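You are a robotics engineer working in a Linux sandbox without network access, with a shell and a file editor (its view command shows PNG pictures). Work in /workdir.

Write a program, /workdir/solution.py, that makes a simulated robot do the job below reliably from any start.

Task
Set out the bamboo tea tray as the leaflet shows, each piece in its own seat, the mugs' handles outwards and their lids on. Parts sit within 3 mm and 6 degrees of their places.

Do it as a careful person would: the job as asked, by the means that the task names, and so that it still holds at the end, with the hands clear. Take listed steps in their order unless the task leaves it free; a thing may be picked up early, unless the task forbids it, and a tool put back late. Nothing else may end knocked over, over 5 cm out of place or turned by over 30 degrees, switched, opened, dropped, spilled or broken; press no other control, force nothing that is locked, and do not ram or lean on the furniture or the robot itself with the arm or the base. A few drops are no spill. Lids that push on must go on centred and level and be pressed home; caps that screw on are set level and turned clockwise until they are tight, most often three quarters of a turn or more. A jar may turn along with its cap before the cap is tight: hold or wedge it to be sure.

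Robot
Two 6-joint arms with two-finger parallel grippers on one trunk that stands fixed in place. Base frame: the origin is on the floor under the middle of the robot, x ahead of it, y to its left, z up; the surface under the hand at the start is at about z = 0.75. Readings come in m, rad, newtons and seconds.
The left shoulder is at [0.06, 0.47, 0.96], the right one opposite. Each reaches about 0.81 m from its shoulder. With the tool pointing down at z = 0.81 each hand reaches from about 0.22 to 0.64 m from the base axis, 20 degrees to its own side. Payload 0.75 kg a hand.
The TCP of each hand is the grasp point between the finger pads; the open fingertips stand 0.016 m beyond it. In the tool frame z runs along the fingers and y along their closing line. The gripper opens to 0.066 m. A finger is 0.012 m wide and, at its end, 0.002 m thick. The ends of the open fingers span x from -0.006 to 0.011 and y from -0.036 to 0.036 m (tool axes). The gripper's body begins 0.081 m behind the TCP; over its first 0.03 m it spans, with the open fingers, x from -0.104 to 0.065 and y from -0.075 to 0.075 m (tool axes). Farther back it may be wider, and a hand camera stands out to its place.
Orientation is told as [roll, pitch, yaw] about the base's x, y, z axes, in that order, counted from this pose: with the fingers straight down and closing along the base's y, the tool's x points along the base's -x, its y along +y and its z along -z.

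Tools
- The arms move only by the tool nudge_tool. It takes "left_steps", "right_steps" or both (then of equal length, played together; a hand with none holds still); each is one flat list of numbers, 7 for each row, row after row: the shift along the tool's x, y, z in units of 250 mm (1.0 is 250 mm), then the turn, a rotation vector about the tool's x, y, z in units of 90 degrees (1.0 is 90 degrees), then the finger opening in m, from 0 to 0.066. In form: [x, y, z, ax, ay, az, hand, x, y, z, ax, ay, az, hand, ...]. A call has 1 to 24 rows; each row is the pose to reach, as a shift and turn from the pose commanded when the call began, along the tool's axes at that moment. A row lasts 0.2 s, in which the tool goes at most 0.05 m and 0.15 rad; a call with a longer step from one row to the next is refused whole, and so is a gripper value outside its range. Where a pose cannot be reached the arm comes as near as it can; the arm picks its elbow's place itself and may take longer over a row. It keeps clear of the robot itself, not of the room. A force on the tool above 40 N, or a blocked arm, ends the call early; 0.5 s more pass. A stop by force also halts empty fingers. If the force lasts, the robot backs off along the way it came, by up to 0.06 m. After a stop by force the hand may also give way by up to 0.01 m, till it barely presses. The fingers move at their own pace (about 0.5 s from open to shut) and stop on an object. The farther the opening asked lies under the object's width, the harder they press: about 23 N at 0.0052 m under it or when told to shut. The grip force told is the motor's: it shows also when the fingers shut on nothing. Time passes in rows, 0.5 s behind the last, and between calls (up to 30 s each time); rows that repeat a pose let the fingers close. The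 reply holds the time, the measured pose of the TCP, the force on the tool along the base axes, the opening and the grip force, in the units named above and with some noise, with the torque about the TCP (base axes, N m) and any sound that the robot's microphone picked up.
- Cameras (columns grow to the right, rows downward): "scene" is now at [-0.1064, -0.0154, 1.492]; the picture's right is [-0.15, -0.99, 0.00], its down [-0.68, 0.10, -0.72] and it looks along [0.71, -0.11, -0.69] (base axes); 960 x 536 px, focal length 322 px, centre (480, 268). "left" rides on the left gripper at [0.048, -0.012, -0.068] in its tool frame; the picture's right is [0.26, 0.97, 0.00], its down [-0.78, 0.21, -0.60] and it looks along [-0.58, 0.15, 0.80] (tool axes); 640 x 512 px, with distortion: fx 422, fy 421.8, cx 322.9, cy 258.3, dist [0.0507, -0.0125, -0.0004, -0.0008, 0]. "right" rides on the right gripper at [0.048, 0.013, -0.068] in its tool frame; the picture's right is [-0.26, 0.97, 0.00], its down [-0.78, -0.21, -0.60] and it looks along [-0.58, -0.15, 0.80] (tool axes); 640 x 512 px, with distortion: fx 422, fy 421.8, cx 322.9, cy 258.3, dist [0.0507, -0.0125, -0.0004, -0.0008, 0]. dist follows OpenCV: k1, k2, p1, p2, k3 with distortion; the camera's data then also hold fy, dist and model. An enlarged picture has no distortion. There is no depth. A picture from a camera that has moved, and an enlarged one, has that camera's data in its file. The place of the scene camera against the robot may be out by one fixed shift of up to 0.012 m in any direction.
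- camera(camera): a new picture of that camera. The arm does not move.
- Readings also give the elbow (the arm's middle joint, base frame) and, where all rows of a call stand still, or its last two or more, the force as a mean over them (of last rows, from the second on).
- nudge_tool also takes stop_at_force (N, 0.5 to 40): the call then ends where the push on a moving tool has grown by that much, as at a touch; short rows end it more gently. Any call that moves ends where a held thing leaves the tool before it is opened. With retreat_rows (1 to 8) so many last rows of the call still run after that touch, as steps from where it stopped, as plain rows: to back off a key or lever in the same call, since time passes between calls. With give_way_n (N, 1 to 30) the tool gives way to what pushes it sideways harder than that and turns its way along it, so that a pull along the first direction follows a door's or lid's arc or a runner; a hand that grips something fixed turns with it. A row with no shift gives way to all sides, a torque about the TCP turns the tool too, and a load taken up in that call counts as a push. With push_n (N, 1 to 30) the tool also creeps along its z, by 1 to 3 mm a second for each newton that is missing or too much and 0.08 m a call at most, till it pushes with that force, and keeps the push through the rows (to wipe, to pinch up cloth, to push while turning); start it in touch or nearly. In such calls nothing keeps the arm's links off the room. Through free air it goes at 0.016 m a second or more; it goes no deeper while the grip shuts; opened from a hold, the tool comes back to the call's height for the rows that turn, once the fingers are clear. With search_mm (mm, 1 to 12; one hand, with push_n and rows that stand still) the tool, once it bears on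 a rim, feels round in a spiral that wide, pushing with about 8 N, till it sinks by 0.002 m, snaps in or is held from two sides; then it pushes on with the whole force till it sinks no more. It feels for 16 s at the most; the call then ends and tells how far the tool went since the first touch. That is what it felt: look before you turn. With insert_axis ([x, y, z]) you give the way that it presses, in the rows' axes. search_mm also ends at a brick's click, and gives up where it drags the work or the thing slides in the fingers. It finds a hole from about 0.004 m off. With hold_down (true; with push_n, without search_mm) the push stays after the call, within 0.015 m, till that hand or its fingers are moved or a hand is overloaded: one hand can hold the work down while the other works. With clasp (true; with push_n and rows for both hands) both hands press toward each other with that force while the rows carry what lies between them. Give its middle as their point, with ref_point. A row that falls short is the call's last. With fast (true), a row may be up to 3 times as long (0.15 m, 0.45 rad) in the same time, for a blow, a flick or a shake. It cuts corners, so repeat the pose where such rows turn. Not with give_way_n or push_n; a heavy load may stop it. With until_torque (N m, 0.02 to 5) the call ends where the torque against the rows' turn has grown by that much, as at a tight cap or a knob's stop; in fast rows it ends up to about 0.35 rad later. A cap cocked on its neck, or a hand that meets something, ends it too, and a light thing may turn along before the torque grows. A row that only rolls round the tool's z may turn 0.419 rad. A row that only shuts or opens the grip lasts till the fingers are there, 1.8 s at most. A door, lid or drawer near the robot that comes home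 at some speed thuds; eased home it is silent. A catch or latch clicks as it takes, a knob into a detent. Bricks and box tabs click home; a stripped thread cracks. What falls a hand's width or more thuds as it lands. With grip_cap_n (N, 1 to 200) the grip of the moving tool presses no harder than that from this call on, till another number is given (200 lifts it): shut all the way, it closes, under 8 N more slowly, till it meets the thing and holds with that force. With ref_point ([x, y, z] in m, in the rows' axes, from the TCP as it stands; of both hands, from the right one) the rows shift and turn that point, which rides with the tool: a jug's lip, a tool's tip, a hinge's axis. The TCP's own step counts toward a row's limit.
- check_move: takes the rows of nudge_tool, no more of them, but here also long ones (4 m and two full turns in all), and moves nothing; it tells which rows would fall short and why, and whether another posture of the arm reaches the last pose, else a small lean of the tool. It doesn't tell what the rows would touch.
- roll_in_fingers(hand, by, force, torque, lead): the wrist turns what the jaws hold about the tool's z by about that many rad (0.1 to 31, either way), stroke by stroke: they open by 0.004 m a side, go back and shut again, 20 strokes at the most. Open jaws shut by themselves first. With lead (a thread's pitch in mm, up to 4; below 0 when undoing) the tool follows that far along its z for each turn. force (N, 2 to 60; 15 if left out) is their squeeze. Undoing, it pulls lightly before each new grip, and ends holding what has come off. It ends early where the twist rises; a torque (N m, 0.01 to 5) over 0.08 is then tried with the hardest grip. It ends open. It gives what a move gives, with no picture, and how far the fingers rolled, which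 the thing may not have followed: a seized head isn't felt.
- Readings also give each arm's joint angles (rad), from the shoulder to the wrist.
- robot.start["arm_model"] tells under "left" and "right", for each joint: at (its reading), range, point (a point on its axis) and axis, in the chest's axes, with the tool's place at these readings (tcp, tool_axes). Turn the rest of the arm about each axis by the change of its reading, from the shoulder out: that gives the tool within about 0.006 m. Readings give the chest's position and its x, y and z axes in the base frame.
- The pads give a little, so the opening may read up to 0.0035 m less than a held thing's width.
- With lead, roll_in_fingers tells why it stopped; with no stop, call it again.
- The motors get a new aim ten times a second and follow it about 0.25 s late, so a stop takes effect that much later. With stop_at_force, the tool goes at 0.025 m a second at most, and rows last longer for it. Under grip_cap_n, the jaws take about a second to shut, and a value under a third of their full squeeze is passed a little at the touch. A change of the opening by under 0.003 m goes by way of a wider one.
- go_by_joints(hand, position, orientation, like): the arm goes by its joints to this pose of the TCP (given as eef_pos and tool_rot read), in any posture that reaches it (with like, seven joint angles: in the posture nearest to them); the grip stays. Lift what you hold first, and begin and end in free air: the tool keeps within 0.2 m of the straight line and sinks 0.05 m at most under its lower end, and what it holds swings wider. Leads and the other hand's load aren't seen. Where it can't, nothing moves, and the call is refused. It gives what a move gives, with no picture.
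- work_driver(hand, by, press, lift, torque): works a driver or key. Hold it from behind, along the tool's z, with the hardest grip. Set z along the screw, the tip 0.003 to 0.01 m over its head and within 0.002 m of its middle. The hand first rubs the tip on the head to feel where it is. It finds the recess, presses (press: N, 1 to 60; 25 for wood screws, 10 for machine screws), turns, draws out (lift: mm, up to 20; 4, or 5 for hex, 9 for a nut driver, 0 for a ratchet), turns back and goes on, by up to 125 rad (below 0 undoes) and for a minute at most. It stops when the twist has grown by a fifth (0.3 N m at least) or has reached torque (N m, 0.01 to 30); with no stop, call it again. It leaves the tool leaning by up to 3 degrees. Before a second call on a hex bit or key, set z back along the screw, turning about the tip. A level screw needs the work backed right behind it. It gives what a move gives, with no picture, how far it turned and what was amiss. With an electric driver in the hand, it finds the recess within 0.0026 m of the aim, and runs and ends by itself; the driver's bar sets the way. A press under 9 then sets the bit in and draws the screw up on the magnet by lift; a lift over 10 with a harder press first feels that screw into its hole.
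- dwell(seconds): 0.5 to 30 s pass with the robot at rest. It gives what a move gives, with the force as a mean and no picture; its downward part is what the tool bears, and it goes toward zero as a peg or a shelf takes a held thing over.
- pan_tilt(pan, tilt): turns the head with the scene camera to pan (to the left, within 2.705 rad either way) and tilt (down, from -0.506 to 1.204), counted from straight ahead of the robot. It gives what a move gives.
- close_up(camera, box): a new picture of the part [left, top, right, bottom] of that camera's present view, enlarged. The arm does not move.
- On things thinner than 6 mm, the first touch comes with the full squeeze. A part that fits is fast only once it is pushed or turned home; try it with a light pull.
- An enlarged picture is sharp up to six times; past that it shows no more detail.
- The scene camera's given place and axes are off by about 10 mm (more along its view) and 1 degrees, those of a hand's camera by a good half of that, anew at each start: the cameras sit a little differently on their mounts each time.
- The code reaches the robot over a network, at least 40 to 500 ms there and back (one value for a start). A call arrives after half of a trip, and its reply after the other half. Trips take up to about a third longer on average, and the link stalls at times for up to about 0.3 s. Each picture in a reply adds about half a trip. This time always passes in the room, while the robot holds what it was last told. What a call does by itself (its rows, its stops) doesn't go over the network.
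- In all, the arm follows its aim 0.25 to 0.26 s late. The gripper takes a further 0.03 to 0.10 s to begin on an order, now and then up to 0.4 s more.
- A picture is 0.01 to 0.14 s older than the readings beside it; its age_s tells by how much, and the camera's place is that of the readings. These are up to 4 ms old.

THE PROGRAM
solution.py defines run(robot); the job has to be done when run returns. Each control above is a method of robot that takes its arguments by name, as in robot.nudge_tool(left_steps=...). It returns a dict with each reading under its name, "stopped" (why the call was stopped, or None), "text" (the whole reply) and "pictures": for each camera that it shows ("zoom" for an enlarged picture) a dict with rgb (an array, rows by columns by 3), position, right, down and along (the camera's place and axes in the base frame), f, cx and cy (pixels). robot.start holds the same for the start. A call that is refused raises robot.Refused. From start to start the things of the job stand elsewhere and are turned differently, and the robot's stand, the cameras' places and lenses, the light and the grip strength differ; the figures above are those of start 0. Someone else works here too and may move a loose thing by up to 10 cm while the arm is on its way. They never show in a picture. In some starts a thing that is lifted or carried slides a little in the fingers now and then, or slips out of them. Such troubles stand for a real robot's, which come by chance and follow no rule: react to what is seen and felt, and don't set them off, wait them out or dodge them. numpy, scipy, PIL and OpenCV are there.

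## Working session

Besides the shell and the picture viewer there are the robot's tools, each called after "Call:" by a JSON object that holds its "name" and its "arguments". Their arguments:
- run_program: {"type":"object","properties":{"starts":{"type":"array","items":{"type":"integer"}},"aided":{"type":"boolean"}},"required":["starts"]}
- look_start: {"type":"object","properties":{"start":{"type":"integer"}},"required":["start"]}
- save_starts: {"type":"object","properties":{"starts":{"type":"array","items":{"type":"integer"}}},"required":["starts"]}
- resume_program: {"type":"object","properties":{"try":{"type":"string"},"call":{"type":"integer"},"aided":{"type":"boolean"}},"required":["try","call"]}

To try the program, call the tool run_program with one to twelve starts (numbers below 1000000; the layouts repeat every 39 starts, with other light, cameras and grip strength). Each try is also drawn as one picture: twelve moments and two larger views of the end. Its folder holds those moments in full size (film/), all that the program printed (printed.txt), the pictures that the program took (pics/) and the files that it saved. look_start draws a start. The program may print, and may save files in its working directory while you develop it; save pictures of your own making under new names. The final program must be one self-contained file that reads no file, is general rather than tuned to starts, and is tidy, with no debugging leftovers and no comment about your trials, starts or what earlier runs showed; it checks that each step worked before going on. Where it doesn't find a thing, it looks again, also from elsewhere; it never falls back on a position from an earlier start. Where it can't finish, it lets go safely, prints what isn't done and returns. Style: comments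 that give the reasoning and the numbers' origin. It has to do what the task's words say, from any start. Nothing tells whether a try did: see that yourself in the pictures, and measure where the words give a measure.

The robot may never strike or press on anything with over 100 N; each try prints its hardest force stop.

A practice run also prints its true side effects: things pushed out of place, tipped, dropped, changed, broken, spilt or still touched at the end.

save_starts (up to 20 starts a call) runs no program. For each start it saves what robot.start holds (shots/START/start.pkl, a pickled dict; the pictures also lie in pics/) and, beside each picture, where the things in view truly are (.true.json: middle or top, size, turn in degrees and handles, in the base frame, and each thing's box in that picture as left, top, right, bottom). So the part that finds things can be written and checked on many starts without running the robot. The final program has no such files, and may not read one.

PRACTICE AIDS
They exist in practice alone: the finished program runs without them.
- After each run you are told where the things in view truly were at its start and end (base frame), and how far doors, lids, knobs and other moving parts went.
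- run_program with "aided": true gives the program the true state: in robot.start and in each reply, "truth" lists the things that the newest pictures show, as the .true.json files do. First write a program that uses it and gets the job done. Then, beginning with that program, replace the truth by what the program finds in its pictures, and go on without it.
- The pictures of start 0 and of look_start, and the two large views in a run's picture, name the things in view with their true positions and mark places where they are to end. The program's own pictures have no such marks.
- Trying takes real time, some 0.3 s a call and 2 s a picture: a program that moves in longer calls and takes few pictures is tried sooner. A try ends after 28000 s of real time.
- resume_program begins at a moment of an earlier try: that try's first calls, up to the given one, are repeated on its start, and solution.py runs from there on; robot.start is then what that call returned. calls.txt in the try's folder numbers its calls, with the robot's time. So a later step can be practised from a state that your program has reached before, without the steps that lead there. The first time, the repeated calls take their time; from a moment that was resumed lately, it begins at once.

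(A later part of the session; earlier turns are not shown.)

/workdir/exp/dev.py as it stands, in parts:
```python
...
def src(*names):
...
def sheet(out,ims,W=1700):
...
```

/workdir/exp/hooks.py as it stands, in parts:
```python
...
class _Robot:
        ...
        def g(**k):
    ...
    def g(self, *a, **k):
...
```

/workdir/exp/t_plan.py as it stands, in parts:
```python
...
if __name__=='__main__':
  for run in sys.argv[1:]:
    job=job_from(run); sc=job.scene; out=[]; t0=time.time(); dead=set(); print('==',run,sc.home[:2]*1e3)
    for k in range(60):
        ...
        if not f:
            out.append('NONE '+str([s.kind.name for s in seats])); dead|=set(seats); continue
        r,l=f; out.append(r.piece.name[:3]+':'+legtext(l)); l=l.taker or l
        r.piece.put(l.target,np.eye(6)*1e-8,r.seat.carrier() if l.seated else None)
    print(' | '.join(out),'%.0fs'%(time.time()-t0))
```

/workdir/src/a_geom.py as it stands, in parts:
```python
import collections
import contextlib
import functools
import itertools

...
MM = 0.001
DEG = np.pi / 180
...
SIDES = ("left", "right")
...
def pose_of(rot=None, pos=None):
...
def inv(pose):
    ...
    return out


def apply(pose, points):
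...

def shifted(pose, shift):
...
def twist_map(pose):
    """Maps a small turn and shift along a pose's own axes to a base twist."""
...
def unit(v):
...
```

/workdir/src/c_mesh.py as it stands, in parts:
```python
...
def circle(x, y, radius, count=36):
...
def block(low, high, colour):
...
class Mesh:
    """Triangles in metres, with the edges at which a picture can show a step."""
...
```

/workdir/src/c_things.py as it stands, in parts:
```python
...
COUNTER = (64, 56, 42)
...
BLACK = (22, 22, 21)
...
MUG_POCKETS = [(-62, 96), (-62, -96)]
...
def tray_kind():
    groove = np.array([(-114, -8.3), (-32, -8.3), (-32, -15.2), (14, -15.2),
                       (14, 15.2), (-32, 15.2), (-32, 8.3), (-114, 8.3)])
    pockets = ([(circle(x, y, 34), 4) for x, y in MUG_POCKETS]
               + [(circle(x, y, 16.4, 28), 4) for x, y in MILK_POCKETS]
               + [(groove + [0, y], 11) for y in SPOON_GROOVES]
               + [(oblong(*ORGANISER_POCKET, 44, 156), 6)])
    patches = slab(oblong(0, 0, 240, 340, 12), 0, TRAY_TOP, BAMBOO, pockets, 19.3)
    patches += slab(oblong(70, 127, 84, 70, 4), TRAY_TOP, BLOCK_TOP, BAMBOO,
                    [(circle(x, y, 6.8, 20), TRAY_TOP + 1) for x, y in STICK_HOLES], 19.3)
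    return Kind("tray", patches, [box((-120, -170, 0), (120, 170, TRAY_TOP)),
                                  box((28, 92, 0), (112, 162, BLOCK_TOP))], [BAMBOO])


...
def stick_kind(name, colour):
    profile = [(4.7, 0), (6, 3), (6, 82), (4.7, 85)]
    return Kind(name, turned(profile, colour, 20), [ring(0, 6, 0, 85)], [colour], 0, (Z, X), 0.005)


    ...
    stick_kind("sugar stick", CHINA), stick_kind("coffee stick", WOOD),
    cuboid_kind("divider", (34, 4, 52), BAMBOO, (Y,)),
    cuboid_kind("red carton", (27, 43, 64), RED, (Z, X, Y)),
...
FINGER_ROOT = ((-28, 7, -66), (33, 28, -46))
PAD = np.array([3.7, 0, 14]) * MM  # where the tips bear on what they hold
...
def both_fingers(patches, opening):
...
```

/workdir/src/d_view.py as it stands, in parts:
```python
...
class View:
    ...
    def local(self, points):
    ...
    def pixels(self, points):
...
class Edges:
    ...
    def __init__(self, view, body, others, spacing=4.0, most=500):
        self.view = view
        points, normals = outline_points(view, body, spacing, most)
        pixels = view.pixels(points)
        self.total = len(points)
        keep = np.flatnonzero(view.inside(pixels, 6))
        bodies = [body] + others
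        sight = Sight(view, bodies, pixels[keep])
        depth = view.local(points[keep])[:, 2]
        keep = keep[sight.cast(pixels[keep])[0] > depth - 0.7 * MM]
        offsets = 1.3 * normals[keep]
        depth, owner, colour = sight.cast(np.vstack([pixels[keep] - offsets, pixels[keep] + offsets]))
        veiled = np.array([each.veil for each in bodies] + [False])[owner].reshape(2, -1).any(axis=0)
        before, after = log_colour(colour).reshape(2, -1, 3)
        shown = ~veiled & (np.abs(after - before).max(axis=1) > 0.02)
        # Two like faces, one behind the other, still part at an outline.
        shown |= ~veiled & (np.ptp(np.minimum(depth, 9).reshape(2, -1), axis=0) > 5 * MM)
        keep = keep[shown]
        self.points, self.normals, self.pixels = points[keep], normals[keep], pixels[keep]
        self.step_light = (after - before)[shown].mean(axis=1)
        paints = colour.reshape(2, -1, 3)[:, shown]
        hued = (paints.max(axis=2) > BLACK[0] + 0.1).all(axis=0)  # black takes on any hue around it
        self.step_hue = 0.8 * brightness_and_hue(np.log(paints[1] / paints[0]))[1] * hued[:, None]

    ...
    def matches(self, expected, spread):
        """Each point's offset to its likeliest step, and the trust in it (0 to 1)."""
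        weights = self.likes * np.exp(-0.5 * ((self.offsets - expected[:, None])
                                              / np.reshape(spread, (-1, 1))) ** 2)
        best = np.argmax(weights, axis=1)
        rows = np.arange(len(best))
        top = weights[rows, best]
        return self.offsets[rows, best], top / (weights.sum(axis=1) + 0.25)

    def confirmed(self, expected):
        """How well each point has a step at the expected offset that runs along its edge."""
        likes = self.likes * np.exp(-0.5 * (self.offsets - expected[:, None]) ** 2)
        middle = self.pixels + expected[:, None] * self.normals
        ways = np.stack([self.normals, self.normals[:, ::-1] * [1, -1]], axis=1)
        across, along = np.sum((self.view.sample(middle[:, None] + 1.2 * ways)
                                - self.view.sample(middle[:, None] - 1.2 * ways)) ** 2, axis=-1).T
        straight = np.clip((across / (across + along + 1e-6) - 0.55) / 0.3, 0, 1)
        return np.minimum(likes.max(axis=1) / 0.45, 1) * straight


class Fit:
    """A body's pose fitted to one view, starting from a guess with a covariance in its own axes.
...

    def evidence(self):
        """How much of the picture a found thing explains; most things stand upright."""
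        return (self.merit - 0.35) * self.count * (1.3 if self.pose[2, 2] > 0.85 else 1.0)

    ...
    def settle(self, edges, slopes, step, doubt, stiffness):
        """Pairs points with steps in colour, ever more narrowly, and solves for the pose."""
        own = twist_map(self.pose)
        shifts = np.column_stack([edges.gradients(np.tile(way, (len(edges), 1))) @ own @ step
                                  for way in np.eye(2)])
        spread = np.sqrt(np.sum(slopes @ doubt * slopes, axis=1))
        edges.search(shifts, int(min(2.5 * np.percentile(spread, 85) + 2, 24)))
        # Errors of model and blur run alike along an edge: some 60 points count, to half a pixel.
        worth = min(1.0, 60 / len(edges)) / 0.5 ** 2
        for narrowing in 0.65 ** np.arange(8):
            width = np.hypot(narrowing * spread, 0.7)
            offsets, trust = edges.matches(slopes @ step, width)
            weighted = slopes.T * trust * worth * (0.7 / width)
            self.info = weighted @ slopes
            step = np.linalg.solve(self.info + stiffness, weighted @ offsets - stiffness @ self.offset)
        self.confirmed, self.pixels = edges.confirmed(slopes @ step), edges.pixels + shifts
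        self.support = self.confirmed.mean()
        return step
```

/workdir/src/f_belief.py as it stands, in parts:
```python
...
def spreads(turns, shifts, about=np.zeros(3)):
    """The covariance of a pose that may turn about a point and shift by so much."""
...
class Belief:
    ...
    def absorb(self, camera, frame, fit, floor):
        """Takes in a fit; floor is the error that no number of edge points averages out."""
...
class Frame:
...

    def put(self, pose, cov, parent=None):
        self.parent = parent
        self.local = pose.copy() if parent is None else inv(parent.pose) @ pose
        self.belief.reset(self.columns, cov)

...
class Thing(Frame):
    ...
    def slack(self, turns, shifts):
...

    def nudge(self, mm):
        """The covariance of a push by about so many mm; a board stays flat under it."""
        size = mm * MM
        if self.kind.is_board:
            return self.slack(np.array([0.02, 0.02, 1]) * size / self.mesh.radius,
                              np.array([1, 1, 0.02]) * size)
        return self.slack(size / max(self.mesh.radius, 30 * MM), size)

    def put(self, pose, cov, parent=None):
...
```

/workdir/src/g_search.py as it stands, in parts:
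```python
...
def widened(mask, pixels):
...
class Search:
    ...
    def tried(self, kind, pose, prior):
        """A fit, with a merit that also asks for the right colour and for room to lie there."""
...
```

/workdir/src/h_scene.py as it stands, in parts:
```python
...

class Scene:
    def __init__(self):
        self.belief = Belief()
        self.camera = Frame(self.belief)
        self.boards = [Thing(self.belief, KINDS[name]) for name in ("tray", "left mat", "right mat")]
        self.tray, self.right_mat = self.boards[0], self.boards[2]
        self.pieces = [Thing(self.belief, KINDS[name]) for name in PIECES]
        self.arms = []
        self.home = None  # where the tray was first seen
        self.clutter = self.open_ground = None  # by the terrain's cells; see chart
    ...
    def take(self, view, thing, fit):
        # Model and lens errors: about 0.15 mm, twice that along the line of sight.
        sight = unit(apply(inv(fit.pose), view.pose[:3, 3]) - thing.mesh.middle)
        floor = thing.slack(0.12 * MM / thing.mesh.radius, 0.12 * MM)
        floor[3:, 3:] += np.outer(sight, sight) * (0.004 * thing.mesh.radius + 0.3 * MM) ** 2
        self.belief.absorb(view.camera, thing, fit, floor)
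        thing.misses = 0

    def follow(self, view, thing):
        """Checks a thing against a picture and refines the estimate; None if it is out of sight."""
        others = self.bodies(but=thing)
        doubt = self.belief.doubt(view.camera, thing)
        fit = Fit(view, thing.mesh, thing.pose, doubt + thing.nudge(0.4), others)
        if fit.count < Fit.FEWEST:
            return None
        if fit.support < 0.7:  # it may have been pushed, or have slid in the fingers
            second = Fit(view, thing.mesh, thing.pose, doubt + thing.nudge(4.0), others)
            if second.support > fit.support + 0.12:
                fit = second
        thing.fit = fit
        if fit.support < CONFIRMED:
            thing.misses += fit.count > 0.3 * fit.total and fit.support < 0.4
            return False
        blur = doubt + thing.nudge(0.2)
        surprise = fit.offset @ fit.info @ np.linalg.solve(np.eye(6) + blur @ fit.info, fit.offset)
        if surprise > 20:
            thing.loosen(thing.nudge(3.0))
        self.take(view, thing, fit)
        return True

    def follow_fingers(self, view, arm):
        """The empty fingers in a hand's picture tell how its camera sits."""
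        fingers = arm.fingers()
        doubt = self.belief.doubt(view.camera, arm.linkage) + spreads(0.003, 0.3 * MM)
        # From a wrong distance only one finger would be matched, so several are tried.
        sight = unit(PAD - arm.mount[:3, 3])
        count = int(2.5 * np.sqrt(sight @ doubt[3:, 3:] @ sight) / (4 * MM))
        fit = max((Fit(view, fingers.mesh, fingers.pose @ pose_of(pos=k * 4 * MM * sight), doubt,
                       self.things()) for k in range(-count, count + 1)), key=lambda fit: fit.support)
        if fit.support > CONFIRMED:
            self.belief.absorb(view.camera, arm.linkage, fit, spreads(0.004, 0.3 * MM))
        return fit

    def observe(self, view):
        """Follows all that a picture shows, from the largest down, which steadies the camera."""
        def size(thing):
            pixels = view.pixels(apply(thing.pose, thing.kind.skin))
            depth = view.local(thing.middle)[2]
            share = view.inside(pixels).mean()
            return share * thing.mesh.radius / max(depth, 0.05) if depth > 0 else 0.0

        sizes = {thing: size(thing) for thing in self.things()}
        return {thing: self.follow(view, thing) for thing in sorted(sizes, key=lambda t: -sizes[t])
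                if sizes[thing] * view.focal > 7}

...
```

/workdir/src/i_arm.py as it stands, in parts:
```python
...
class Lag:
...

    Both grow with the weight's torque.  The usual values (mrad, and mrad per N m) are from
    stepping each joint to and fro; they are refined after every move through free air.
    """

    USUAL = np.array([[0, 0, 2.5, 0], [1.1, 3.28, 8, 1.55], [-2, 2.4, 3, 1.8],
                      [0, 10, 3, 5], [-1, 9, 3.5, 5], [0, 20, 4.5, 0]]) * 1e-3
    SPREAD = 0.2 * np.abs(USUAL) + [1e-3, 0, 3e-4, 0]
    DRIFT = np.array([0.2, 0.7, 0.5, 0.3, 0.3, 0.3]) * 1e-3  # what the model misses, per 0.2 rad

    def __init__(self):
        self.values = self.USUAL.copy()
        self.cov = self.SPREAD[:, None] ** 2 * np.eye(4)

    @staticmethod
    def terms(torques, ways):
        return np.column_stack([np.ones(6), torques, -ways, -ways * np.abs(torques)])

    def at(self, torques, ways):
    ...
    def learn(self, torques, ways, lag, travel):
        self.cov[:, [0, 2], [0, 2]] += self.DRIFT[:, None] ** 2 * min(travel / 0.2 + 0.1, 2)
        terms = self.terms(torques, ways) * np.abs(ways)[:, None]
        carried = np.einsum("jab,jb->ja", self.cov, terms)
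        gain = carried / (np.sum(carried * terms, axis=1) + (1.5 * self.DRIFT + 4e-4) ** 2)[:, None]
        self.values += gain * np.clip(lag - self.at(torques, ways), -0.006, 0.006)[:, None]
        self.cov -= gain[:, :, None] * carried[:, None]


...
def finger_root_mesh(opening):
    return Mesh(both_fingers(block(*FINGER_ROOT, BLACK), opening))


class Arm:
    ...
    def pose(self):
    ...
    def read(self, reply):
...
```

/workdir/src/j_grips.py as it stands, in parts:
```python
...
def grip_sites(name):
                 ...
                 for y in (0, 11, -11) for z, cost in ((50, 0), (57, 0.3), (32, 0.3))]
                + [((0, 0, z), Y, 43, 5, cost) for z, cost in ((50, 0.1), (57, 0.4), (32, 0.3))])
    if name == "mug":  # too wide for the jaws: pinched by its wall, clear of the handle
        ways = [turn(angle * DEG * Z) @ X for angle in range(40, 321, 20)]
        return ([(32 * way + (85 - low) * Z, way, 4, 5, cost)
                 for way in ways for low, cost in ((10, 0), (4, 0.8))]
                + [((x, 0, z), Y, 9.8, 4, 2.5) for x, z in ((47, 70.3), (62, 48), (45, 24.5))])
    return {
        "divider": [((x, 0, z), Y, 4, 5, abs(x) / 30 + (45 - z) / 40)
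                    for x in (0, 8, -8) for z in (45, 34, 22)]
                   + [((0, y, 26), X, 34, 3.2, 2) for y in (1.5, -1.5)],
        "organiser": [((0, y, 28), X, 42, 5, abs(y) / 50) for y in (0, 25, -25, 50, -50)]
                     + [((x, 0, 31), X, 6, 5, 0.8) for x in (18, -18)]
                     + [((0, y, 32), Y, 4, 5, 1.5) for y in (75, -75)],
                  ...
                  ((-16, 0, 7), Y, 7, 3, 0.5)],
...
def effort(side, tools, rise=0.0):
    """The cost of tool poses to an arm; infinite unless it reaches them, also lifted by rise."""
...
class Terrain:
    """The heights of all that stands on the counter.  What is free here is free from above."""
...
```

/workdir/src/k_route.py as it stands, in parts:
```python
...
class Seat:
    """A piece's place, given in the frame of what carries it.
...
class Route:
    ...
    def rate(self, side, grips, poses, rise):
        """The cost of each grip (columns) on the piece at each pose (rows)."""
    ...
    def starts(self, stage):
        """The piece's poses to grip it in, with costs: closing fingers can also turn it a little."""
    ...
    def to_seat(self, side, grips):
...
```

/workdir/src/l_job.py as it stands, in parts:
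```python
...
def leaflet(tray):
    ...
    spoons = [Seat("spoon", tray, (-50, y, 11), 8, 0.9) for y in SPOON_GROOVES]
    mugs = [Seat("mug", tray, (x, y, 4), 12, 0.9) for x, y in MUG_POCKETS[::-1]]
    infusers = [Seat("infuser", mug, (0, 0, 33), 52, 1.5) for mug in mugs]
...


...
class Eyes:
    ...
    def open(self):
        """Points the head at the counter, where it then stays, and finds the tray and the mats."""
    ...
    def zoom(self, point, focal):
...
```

View /workdir/tmp/a.png

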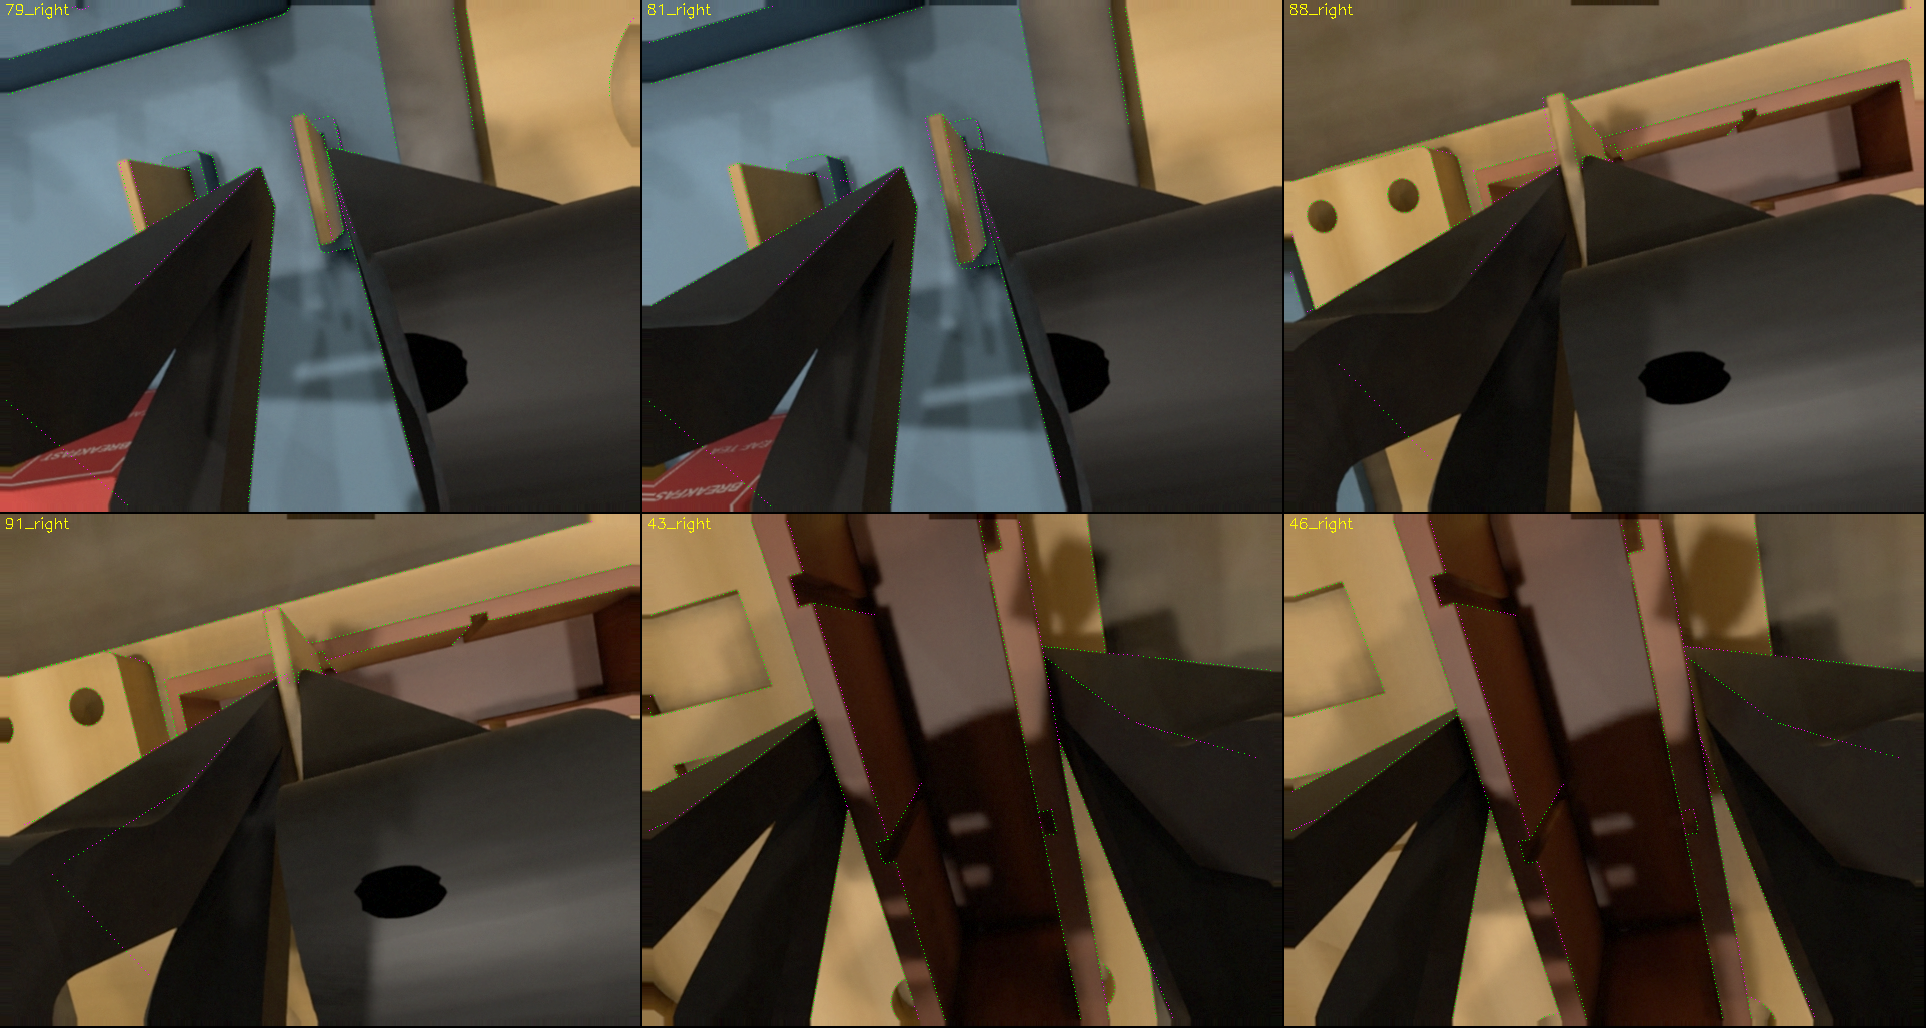

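```bash
cd /workdir && cp -r src tmp/src_before_ctx4 && python3 - <<'EOF'
import re
def sub(f,a,b,n=1):
    s=open('src/'+f).read(); assert s.count(a)>=1,(f,a); open('src/'+f,'w').write(s.replace(a,b) if n==0 else s.replace(a,b,n))
# models
sub('c_things.py','[(circle(x, y, 34), 4) for x, y in MUG_POCKETS]','[(circle(x, y, 34), 8) for x, y in MUG_POCKETS]')
sub('c_things.py','profile = [(4.7, 0), (6, 3), (6, 82), (4.7, 85)]','profile = [(4.4, 0), (6, 2.6), (6, 82.4), (4.4, 85)]')
sub('c_things.py','(34, 4, 52)','(34, 3.5, 52)')
sub('j_grips.py','((x, 0, z), Y, 4, 5, abs(x) / 30','((x, 0, z), Y, 3.5, 5, abs(x) / 30')
sub('j_grips.py','((0, y, 26), X, 34, 3.2, 2) for y in (1.5, -1.5)','((0, y, 26), X, 34, 3, 2) for y in (1.5, -1.5)')
sub('l_job.py','Seat("mug", tray, (x, y, 4), 12, 0.9)','Seat("mug", tray, (x, y, 8), 8, 0.9)')
sub('i_arm.py','''    return Mesh(both_fingers(block(*FINGER_ROOT, BLACK), opening))''',
'''    """Made 3 mm larger all round: this close to the lens, a millimetre covers 15 pixels."""
    return Mesh(both_fingers(block(*(FINGER_ROOT + np.array([[-3], [3]])), BLACK), opening))''')
# edge tolerance
sub('d_view.py','''        self.step_light = (after - before)[shown].mean(axis=1)
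''','''        self.step_light = (after - before)[shown].mean(axis=1)
        # In pixels: the blur, or from close by the models' error of about 0.3 mm.
        self.tolerance = np.maximum(0.3 * MM * view.focal / view.local(self.points)[:, 2], 1.0)
''')
sub('d_view.py','''np.exp(-0.5 * (self.offsets - expected[:, None]) ** 2)
        middle''','''np.exp(-0.5 * ((self.offsets - expected[:, None])
                                            / self.tolerance[:, None]) ** 2)
        middle''')
sub('d_view.py','''        worth = min(1.0, 60 / len(edges)) / 0.5 ** 2
        for narrowing in 0.65 ** np.arange(8):
            width = np.hypot(narrowing * spread, 0.7)
            offsets, trust = edges.matches(slopes @ step, width)
            weighted = slopes.T * trust * worth * (0.7 / width)''','''        worth = min(1.0, 60 / len(edges)) / (0.5 * edges.tolerance) ** 2
        for narrowing in 0.65 ** np.arange(8):
            width = np.hypot(narrowing * spread, 0.7 * edges.tolerance)
            offsets, trust = edges.matches(slopes @ step, width)
            weighted = slopes.T * trust * worth * (0.7 * edges.tolerance / width)''')
sub('d_view.py','int(min(2.5 * np.percentile(spread, 85) + 2, 24))','int(min(2.5 * np.percentile(spread + 0.8 * edges.tolerance, 85), 24))')
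sub('d_view.py','''    def evidence(self):''','''    def score(self):
        """Confirmed edge points less a charge for all, so that hiding some gains nothing."""
        return (self.support - 0.3) * self.count / max(self.total, 1)

    def evidence(self):''')
# nudges
sub('f_belief.py',open('src/f_belief.py').read().split('    def nudge(self, mm):')[1].split('    def put(self, pose, cov, parent=None):\n        super')[0],'''
        """The covariance of a push by about so many mm.

        Held, a thing slides along the pads and swivels about their closing line.  Level, it
        mostly slides over its ground; propped up, it may move in any way.
        """
        size = mm * MM
        angle = size / max(self.mesh.radius, 30 * MM)
        if isinstance(self.parent, Linkage):
            frame, turns, shifts = self.parent.pose @ pose_of(pos=PAD), (0.35, 1, 0.35), (0.7, 0.15, 0.7)
        else:
            level = max(rest @ self.pose[2, :3] for rest in self.kind.rests) > np.cos(6 * DEG)
            rise = 0.02 if self.kind.is_board else 0.2 if level else 1
            frame, turns, shifts = pose_of(pos=self.middle), (rise, rise, 1), (1, 1, rise)
        link = twist_map(inv(self.pose) @ frame)
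        return link @ spreads(angle * np.array(turns), size * np.array(shifts)) @ link.T

''')
sub('h_scene.py','''        # Model and lens errors: about 0.15 mm, twice that along the line of sight.
        sight = unit(apply(inv(fit.pose), view.pose[:3, 3]) - thing.mesh.middle)
        floor = thing.slack(0.12 * MM / thing.mesh.radius, 0.12 * MM)
        floor[3:, 3:] += np.outer(sight, sight) * (0.004 * thing.mesh.radius + 0.3 * MM) ** 2
''','''        # Model and lens errors are about 0.15 mm.  The distance follows from the size in the
        # picture, which blur and model may put out by twice that.
        sight = apply(inv(fit.pose), view.pose[:3, 3]) - thing.mesh.middle
        floor = thing.slack(0.15 * MM / thing.mesh.radius, 0.15 * MM)
        floor[3:, 3:] += np.outer(sight, sight) * (0.3 * MM / thing.mesh.radius) ** 2
''')
sub('h_scene.py','''            if second.support > fit.support + 0.12:
                fit = second''','''            if second.support > fit.support + 0.12 and second.score() > 1.2 * fit.score():
                fit = second''')
s=open('src/h_scene.py').read()
a=s.index('    def follow_fingers'); b=s.index('    def observe')
s=s[:a]+'''    def follow_fingers(self, views, arm):
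        """The empty fingers, alike in several of a hand's pictures, tell how its camera sits."""
        view, fingers = fingers_alone(views), arm.fingers()
        doubt = self.belief.doubt(view.camera, arm.linkage) + spreads(0.003, 2 * MM)
        # From a wrong distance only one finger would be matched, so several are tried.
        fit = max((Fit(view, fingers.mesh, shifted(fingers.pose, depth * MM * view.pose[:3, 2]), doubt, [])
                   for depth in (-10, 0, 10)), key=lambda fit: fit.support)
        if fit.support > 0.45:
            self.belief.absorb(view.camera, arm.linkage, fit, spreads(0.004, 0.3 * MM))
        return fit.support > 0.45

'''+s[b:]
s=s.replace('''class Scene:
''','''def fingers_alone(views):
    """A view that shows black what is dark in all of several views, and the rest like the counter."""
    light = np.max([view.soft.sum(axis=2) for view in views], axis=0)
    bright = cv2.threshold(np.uint8(np.clip(35 * np.log(light + 1), 0, 255)), 0, 1, cv2.THRESH_OTSU)[1]
    labels = cv2.connectedComponents(bright)[1]
    ground = np.uint8(labels == np.bincount(labels[bright > 0]).argmax())
    # Along the outline the grey levels are kept, which place it to a part of a pixel.
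    darkest, lightest = cv2.erode(light, np.ones((7, 7))), widened(light, 3)
    rim = widened(ground, 2) > cv2.erode(ground, np.ones((5, 5)))
    share = np.where(rim, (light - darkest) / (lightest - darkest + 1), ground)
    view = copy.copy(views[-1])
    view.soft = np.float32(BLACK + share[..., None] * np.subtract(COUNTER, BLACK))
    return view


class Scene:
''',1)
open('src/h_scene.py','w').write(s)
sub('a_geom.py','import contextlib\n','import contextlib\nimport copy\n')
sub('i_arm.py','''(1.5 * self.DRIFT + 4e-4) ** 2)[:, None]''','''self.SCATTER ** 2)[:, None]''')
sub('i_arm.py','''np.clip(lag - self.at(torques, ways), -0.006, 0.006)''','''np.clip(lag - self.at(torques, ways), -0.01, 0.01)''')
sub('i_arm.py','''# what the model misses, per 0.2 rad
''','''# what the model misses, per 0.2 rad
    SCATTER = np.array([1.5, 2, 4.5, 3, 4, 4]) * 1e-3  # of the same move, made many times
''')
EOF
grep -n "def nudge" -A22 src/f_belief.py | head -30; python3 exp/t_plan.py 008_start{0..7} | cut -c1-900
```

```text
121:    def nudge(self, mm):
122-        """The covariance of a push by about so many mm.
123-
124-        Held, a thing slides along the pads and swivels about their closing line.  Level, it
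125-        mostly slides over its ground; propped up, it may move in any way.
126-        """
127-        size = mm * MM
128-        angle = size / max(self.mesh.radius, 30 * MM)
129-        if isinstance(self.parent, Linkage):
130-            frame, turns, shifts = self.parent.pose @ pose_of(pos=PAD), (0.35, 1, 0.35), (0.7, 0.15, 0.7)
131-        else:
132-            level = max(rest @ self.pose[2, :3] for rest in self.kind.rests) > np.cos(6 * DEG)
133-            rise = 0.02 if self.kind.is_board else 0.2 if level else 1
134-            frame, turns, shifts = pose_of(pos=self.middle), (rise, rise, 1), (1, 1, rise)
135-        link = twist_map(inv(self.pose) @ frame)
136-        return link @ spreads(angle * np.array(turns), size * np.array(shifts)) @ link.T
137-
138-    def put(self, pose, cov, parent=None):
139-        super().put(pose, cov, parent)
140-        self.known, self.misses = True, 0
141-
142-
143-class Linkage:
== 008_start0 [547.  13.]
org:R5.3 w4 50>50 | cof:R5.1 w12 20>40 H L0.0 w12 30>50 | cof:R5.1 w12 20>40 H L0.0 w12 30>50 | sug:R5.1 w12 15>40 H L0.0 w12 30>50 | sug:R5.1 w12 50>40 H L0.0 w12 30>20 | div:R6.2 w4 21>40 H L0.0 w4 30>50 d8 | mil:R0.7 w39 30>30 | mil:R0.3 w39 20>20 | NONE ['divider'] | gre:R2.1 w43 50>50 | NONE ['red carton', 'yellow carton'] | mug:L3.6 w4 5>10 relay | mug:R0.1 w4 0>0 | mug:L0.2 w4 10>10 | NONE ['spoon', 'spoon'] | inf:L1.1 w56 21>40 | inf:L0.1 w56 0>0 | lid:R0.2 w16 10>10 | lid:L0.1 w16 20>0 41s
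== 008_start1 [437. -95.]
org:R0.2 w42 10>10 | cof:R0.5 w12 30>30 | cof:R1.1 w12 40>40 | sug:R0.4 w12 20>20 | sug:R0.8 w12 40>40 | div:R0.2 w4 12>10 | div:R0.2 w4 11>10 | mil:R0.3 w39 0>0 | mil:R0.0 w39 1>0 | red:R0.3 w27 20>20 | yel:R0.2 w27 10>10 | NONE ['green carton'] | spo:L2.8 w6 1>0 relay | spo:R0.3 w6 0>0 | spo:L3.9 w5 10>10 relay | spo:R0.4 w6 0>0 | mug:L6.4 w4 17>20 relay | mug:R0.0 w4 0>0 | NONE ['mug'] | inf:R0.5 w56 30>30 | lid:R0.1 w16 1>0 22s
== 008_start2 [433. -38.]
org:R0.3 w42 20>20 | cof:R0.9 w12 40>40 | cof:R2.3 w12 60>60 d8 | sug:R0.7 w12 30>30 | sug:R1.2 w12 40>40 d8 | div:R0.5 w4 31>30 | div:R0.2 w4 11>10 | mil:R0.5 w39 20>20 | mil:R0.2 w39 21>20 | red:R0.7 w27 30>30 | yel:R0.3 w27 20>20 | NONE ['green carton'] | spo:L0.4 w6 2>0 | spo:L3.5 w6 20>20 relay | spo:R0.4 w6 0>0 | mug:L2.5 w4 0>0 relay | mug:R0.0 w4 0>0 | mug:L1.1 w4 10>10 | inf:L0.7 w56 30>30 | inf:L0.0 w56 0>0 | lid:L0.6 w16 30>30 | lid:L0.0 w16 0>0 14s
== 008_start3 [478. -94.]
org:R0.5 w42 10>10 | cof:R0.8 w12 40>40 | cof:R1.7 w12 60>60 | sug:R0.5 w12 30>30 | sug:R1.0 w12 40>40 | div:R0.3 w4 21>20 | div:R0.2 w4 12>10 | mil:R0.5 w39 30>30 | mil:R0.0 w39 1>0 | yel:R1.2 w43 20>20 d15 | gre:R1.3 w43 20>20 d22 | NONE ['red carton'] | spo:R0.7 w6 2>0 | spo:L3.1 w6 2>0 relay | spo:R0.3 w6 0>0 | mug:L2.7 w4 10>10 relay | mug:R0.0 w4 0>0 | mug:L0.2 w4 10>10 | inf:R1.4 w56 40>40 | inf:L0.2 w56 10>10 | lid:L1.2 w16 38>50 | lid:L0.2 w16 10>10 21s
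== 008_start4 [ 493. -104.]
org:R0.5 w42 20>20 | cof:R0.8 w12 40>40 | cof:R2.0 w12 60>60 | sug:R0.5 w12 30>30 | sug:R1.0 w12 40>40 | div:R0.4 w4 21>20 | div:R0.2 w4 12>10 | mil:R0.2 w39 20>20 | mil:R0.0 w39 0>0 | yel:R0.5 w27 30>30 | gre:R0.5 w27 10>10 | NONE ['red carton'] | spo:L2.8 w6 1>0 relay | spo:R0.3 w6 0>0 | spo:L5.7 w5 10>10 relay | spo:R0.3 w6 0>0 | mug:L2.5 w4 9>0 relay | mug:R0.0 w4 0>0 | mug:L0.9 w4 10>10 | inf:R1.4 w56 40>40 | inf:L0.2 w56 7>20 | lid:R0.3 w16 18>20 | lid:L0.2 w16 1>20 19s
== 008_start5 [587.  84.]
org:R10.0 w4 31>40 H L0.0 w4 38>40 | cof:R5.1 w12 20>40 H L0.0 w12 30>50 | cof:R5.1 w12 20>40 H L0.0 w12 30>50 | sug:L1.3 w12 50>50 | sug:R5.1 w12 50>40 H L0.0 w12 30>20 | div:R5.9 w4 19>40 H L0.0 w4 30>50 | mil:R0.8 w39 18>40 | NONE ['divider', 'milk'] | red:R4.7 w43 10>10 relay | red:L1.9 w43 40>40 d22 | yel:R5.0 w27 1>0 relay | yel:L2.4 w43 50>50 d22 | NONE ['green carton'] | spo:L1.2 w5 34>10 | mug:L1.9 w4 20>20 | mug:L1.7 w4 20>20 | NONE ['spoon'] | inf:L0.6 w56 30>30 | inf:L0.0 w56 0>0 | lid:L0.4 w16 15>30 | lid:L0.0 w16 0>0 26s
== 008_start6 [498.  93.]
org:R8.2 w4 40>20 H L0.0 w4 50>30 | cof:L1.8 w12 50>50 | cof:R5.2 w12 20>40 H L0.0 w12 30>50 | sug:L0.7 w12 30>30 | sug:R5.1 w12 50>40 H L0.0 w12 30>20 | div:R5.7 w4 31>40 H L0.0 w4 30>40 | div:R5.8 w4 21>40 H L0.0 w4 30>50 | mil:R0.5 w39 30>30 | mil:R0.3 w39 21>20 | red:R3.2 w27 0>0 relay | red:L0.6 w27 20>20 | yel:R4.1 w27 1>0 relay | yel:L1.6 w43 30>30 d22 | gre:L2.5 w43 40>40 d22 | spo:L0.4 w6 5>0 | mug:L0.1 w4 0>0 | mug:L0.0 w4 0>0 | NONE ['spoon'] | inf:L0.3 w56 20>20 | inf:L0.0 w56 0>0 | lid:L0.2 w16 10>10 | lid:L0.0 w16 0>0 17s
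== 008_start7 [520.   1.]
org:R8.5 w4 30>40 H L0.0 w4 38>40 | cof:R5.1 w12 20>40 H L0.0 w12 30>50 | cof:R5.1 w12 20>40 H L0.0 w12 30>50 | sug:R2.1 w12 60>60 d8 | sug:R5.1 w12 50>40 H L0.0 w12 30>20 | div:R5.8 w4 21>40 H L0.0 w4 30>50 | div:R1.4 w4 38>40 | mil:R0.3 w39 20>20 | mil:R0.1 w39 10>10 | red:L1.9 w43 40>40 d22 | yel:R5.9 w27 20>20 relay | yel:R3.1 w43 60>60 d22 | gre:R1.9 w43 41>40 d22 | spo:L1.0 w5 10>10 | spo:L4.7 w6 19>20 relay | spo:R0.9 w5 10>10 | mug:L2.6 w4 0>0 relay | mug:R0.0 w4 0>0 | mug:L0.4 w4 9>10 | inf:L1.3 w56 40>40 | inf:L0.0 w56 0>0 | lid:L0.8 w16 40>40 | lid:L0.0 w16 0>0 13s
```

```bash
cd /workdir && python3 - <<'EOF'
s=open('exp/t_plan.py').read()
s=s.replace("""            out.append('NONE '+str([s.kind.name for s in seats])); dead|=set(seats); continue""","""            out.append('NONE '+str([s.kind.name for s in seats])); dead|=set(seats)
            for s in seats:
                for p in sc.pieces:
                    if p.kind is s.kind and p not in [x.piece for x in job.seats]:
                        if not p.known: print('  unknown',p.name); continue
                        r=Route(sc,p,s,job.rng); g=r.grips; st=r.starts(1)[0]
                        print('  ',p.name,p.middle*1e3,'tilt %.0f'%np.degrees(np.arccos(p.pose[2,2])),'seat',s.pose()[:3,3]*1e3,*['%s pick %d/%d seat %d/%d'%(side[0],np.isfinite(r.rate(side,g,st,0.04)).sum(),np.isfinite(effort(side,st[:,None]@g.poses,0.04)).sum(),np.isfinite(r.to_seat(side,g)).sum(),np.isfinite(effort(side,r.goals[:,None]@g.poses,s.depth+0.015)).sum()) for side in SIDES])
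            h=Terrain(sc).heights[125:475,100:800][::-1,::-1]; im=cv2.applyColorMap(np.uint8(np.clip((h-0.75)*1700,0,255)),cv2.COLORMAP_TURBO); cv2.putText(im,run,(3,14),0,0.5,(255,255,255))
            if len(dead)==len(seats): ims.append(im)
            continue""").replace("  for run in sys.argv[1:]:","  ims=[]\n  for run in sys.argv[1:]:").replace("    print(' | '.join(out),'%.0fs'%(time.time()-t0))","    if os.environ.get('V'): print(' | '.join(out),'%.0fs'%(time.time()-t0))\n  if ims: sheet('/workdir/tmp/a.png',ims,1500)")
open('exp/t_plan.py','w').write(s)
EOF
python3 exp/t_plan.py 008_start{0..6} | cut -c1-200
```

```text
== 008_start0 [547.  13.]
   divider [ 494. -214.  783.] tilt 1 seat [623. -15. 760.] l pick 0/0 seat 0/0 r pick 303/436 seat 0/0
   red carton [ 712. -139.  780.] tilt 0 seat [622.  60. 760.] l pick 0/0 seat 39/100 r pick 0/117 seat 0/0
   yellow carton [ 411. -468.  761.] tilt 90 seat [623.  10. 760.] l pick 0/0 seat 0/0 r pick 387/843 seat 0/0
   spoon [443. 310. 764.] tilt 1 seat [498.  37. 761.] l pick 391/682 seat 0/46 r pick 0/0 seat 0/4
   spoon [624. 331. 769.] tilt 1 seat [498.  37. 761.] l pick 196/216 seat 0/46 r pick 0/0 seat 0/4
   spoon [443. 310. 764.] tilt 1 seat [498. -11. 761.] l pick 391/682 seat 0/23 r pick 0/0 seat 0/35
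   spoon [624. 331. 769.] tilt 1 seat [498. -11. 761.] l pick 196/216 seat 0/23 r pick 0/0 seat 0/35
== 008_start1 [437. -95.]
   green carton [ 609. -196.  781.] tilt 1 seat [ 512. -148.  760.] l pick 0/0 seat 0/0 r pick 0/1462 seat 141/995
   mug [577. 364. 792.] tilt 0 seat [376.   2. 758.] l pick 0/2041 seat 168/182 r pick 0/0 seat 162/162
== 008_start2 [433. -38.]
   green carton [ 616. -163.  781.] tilt 0 seat [508. -90. 760.] l pick 0/0 seat 3/44 r pick 0/228 seat 93/818
== 008_start3 [478. -94.]
   red carton [ 654. -188.  781.] tilt 0 seat [553. -48. 760.] l pick 0/0 seat 0/0 r pick 0/747 seat 155/552
== 008_start4 [ 493. -104.]
   red carton [ 675. -261.  781.] tilt 1 seat [568. -58. 760.] l pick 0/0 seat 0/0 r pick 0/426 seat 137/485
== 008_start5 [587.  84.]
   divider [ 531. -143.  784.] tilt 0 seat [664.  55. 760.] l pick 0/0 seat 0/0 r pick 230/376 seat 0/0
   milk [ 531. -251.  770.] tilt 1 seat [677. -45. 754.] l pick 0/0 seat 0/0 r pick 1598/2274 seat 0/0
   green carton [ 612. -156.  789.] tilt 0 seat [663.  30. 760.] l pick 0/0 seat 0/0 r pick 664/848 seat 0/0
   spoon [671. 401. 769.] tilt 1 seat [539.  61. 761.] l pick 139/152 seat 0/38 r pick 0/0 seat 0/0
== 008_start6 [498.  93.]
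   spoon [ 739. -293.  763.] tilt 172 seat [449.  69. 761.] l pick 0/0 seat 2/59 r pick 0/6 seat 0/0
```

View /workdir/tmp/a.png

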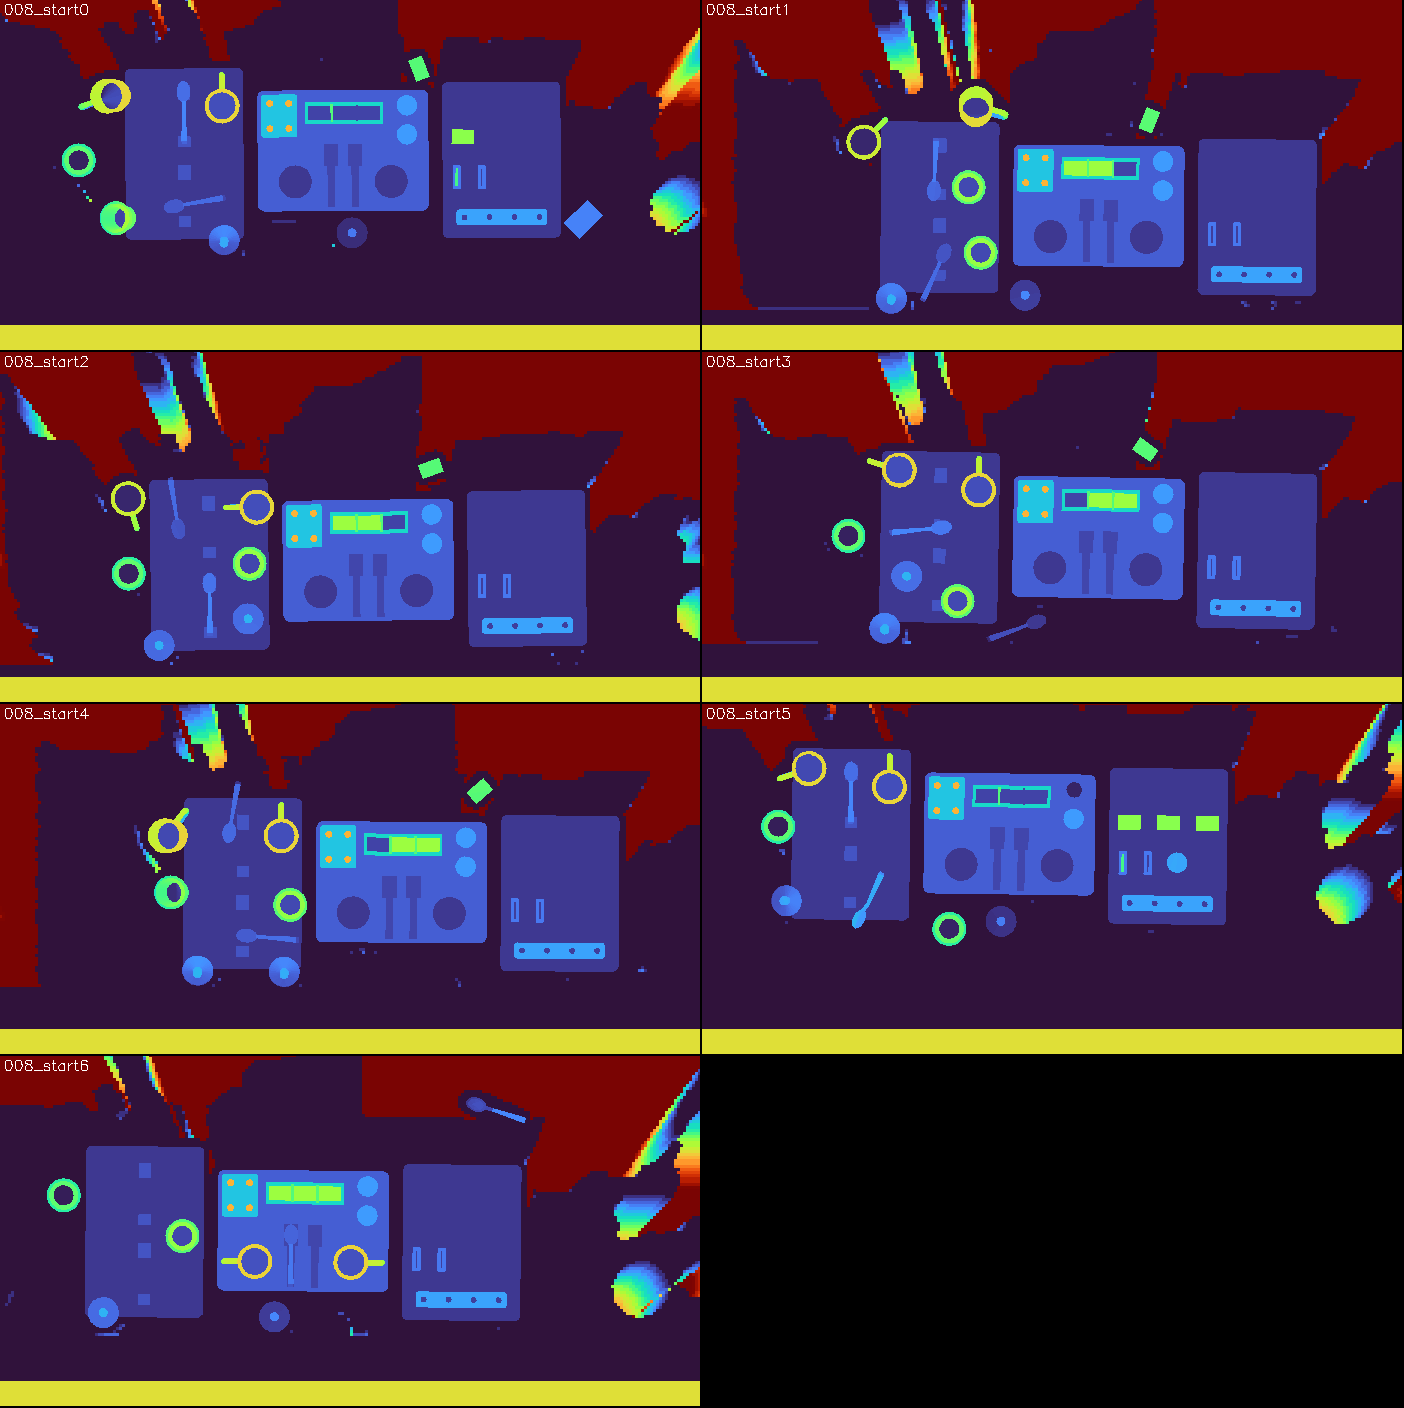

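```bash
cd /workdir && cat exp/t_chart.py; ls runs/008_start1/pics | tr '\n' ' '; python3 - <<'EOF'
exec(open('/workdir/exp/dev.py').read(),globals()); src('a_geom')
ims=[]
for s in (1,4):
    g=sorted(glob.glob('/workdir/runs/008_start%d/pics/*zoom.png'%s))
    ims+=[cv2.convertScaleAbs(cv2.imread(f),alpha=1.7) for f in g[2:4]]
sheet('/workdir/tmp/a.png',ims,1930)
EOF
```

```text
exec(open('/workdir/exp/dev.py').read(),globals()); src('a_geom','c_mesh','c_things','d_view','e_kin','f_belief','g_search','h_scene','i_arm','j_grips','k_route','l_job')
cv2.setNumThreads(1); ims=[]
for run in sys.argv[1:]:
    d='/workdir/runs/'+run+'/pics/'
    sc=Scene(); p=load(d+'005_scene'); sc.camera.put(told_pose(p),spreads(1.2*DEG,[8*MM,8*MM,12*MM]))
    v=View(p,sc.camera); sp=next(Search(v,sc).spots(sc.tray.kind,1)); sc.home=v.on_level(sp[1],0.766)
    views=[View(load(d+'%03d_zoom'%k),sc.camera) for k in (6,7,8)]
    sc.search(views[:1],sc.boards[:1]); sc.home=sc.tray.pose[:3,3].copy(); sc.search(views,sc.boards[1:])
    for w in views: sc.observe(w)
    sc.search(views,sc.pieces); t=time.time(); sc.chart(v); T=Terrain(sc); print(time.time()-t)
    h=cv2.applyColorMap(np.clip((T.heights-0.75)/0.2*255,0,255).astype(np.uint8),cv2.COLORMAP_JET); h[sc.open_ground&(T.heights<0.751)]=(90,90,90)
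    ims.append(h[::-1,::-1][:450].copy())
    rng=np.random.default_rng(0); steps=leaflet(sc.tray)
    for seat in steps[0][:2]+steps[3]:
        for pc in sc.pieces:
            if pc.known and pc.kind is seat.kind:
                t=time.time(); l=Route(sc,pc,seat,rng).first_leg(); print(pc.name,seat.place,l and (l.side,round(l.cost,1),l.seated,bool(l.taker)),'%.1fs'%(time.time()-t))
sheet('/workdir/tmp/a.png',ims,1900)
000_left.json 000_left.png 000_right.json 000_right.png 000_scene.json 000_scene.png 005_scene.json 005_scene.png 006_zoom.json 006_zoom.png 007_zoom.json 007_zoom.png 008_zoom.json 008_zoom.png 009_zoom.json 009_zoom.png 010_scene.json 010_scene.png 013_left.json 013_left.png 015_left.json 015_left.png 018_left.json 018_left.png 020_left.json 020_left.png 023_left.json 023_left.png 030_right.json 030_right.png 032_right.json 032_right.png 035_right.json 035_right.png 037_right.json 037_right.png 040_right.json 040_right.png 
```

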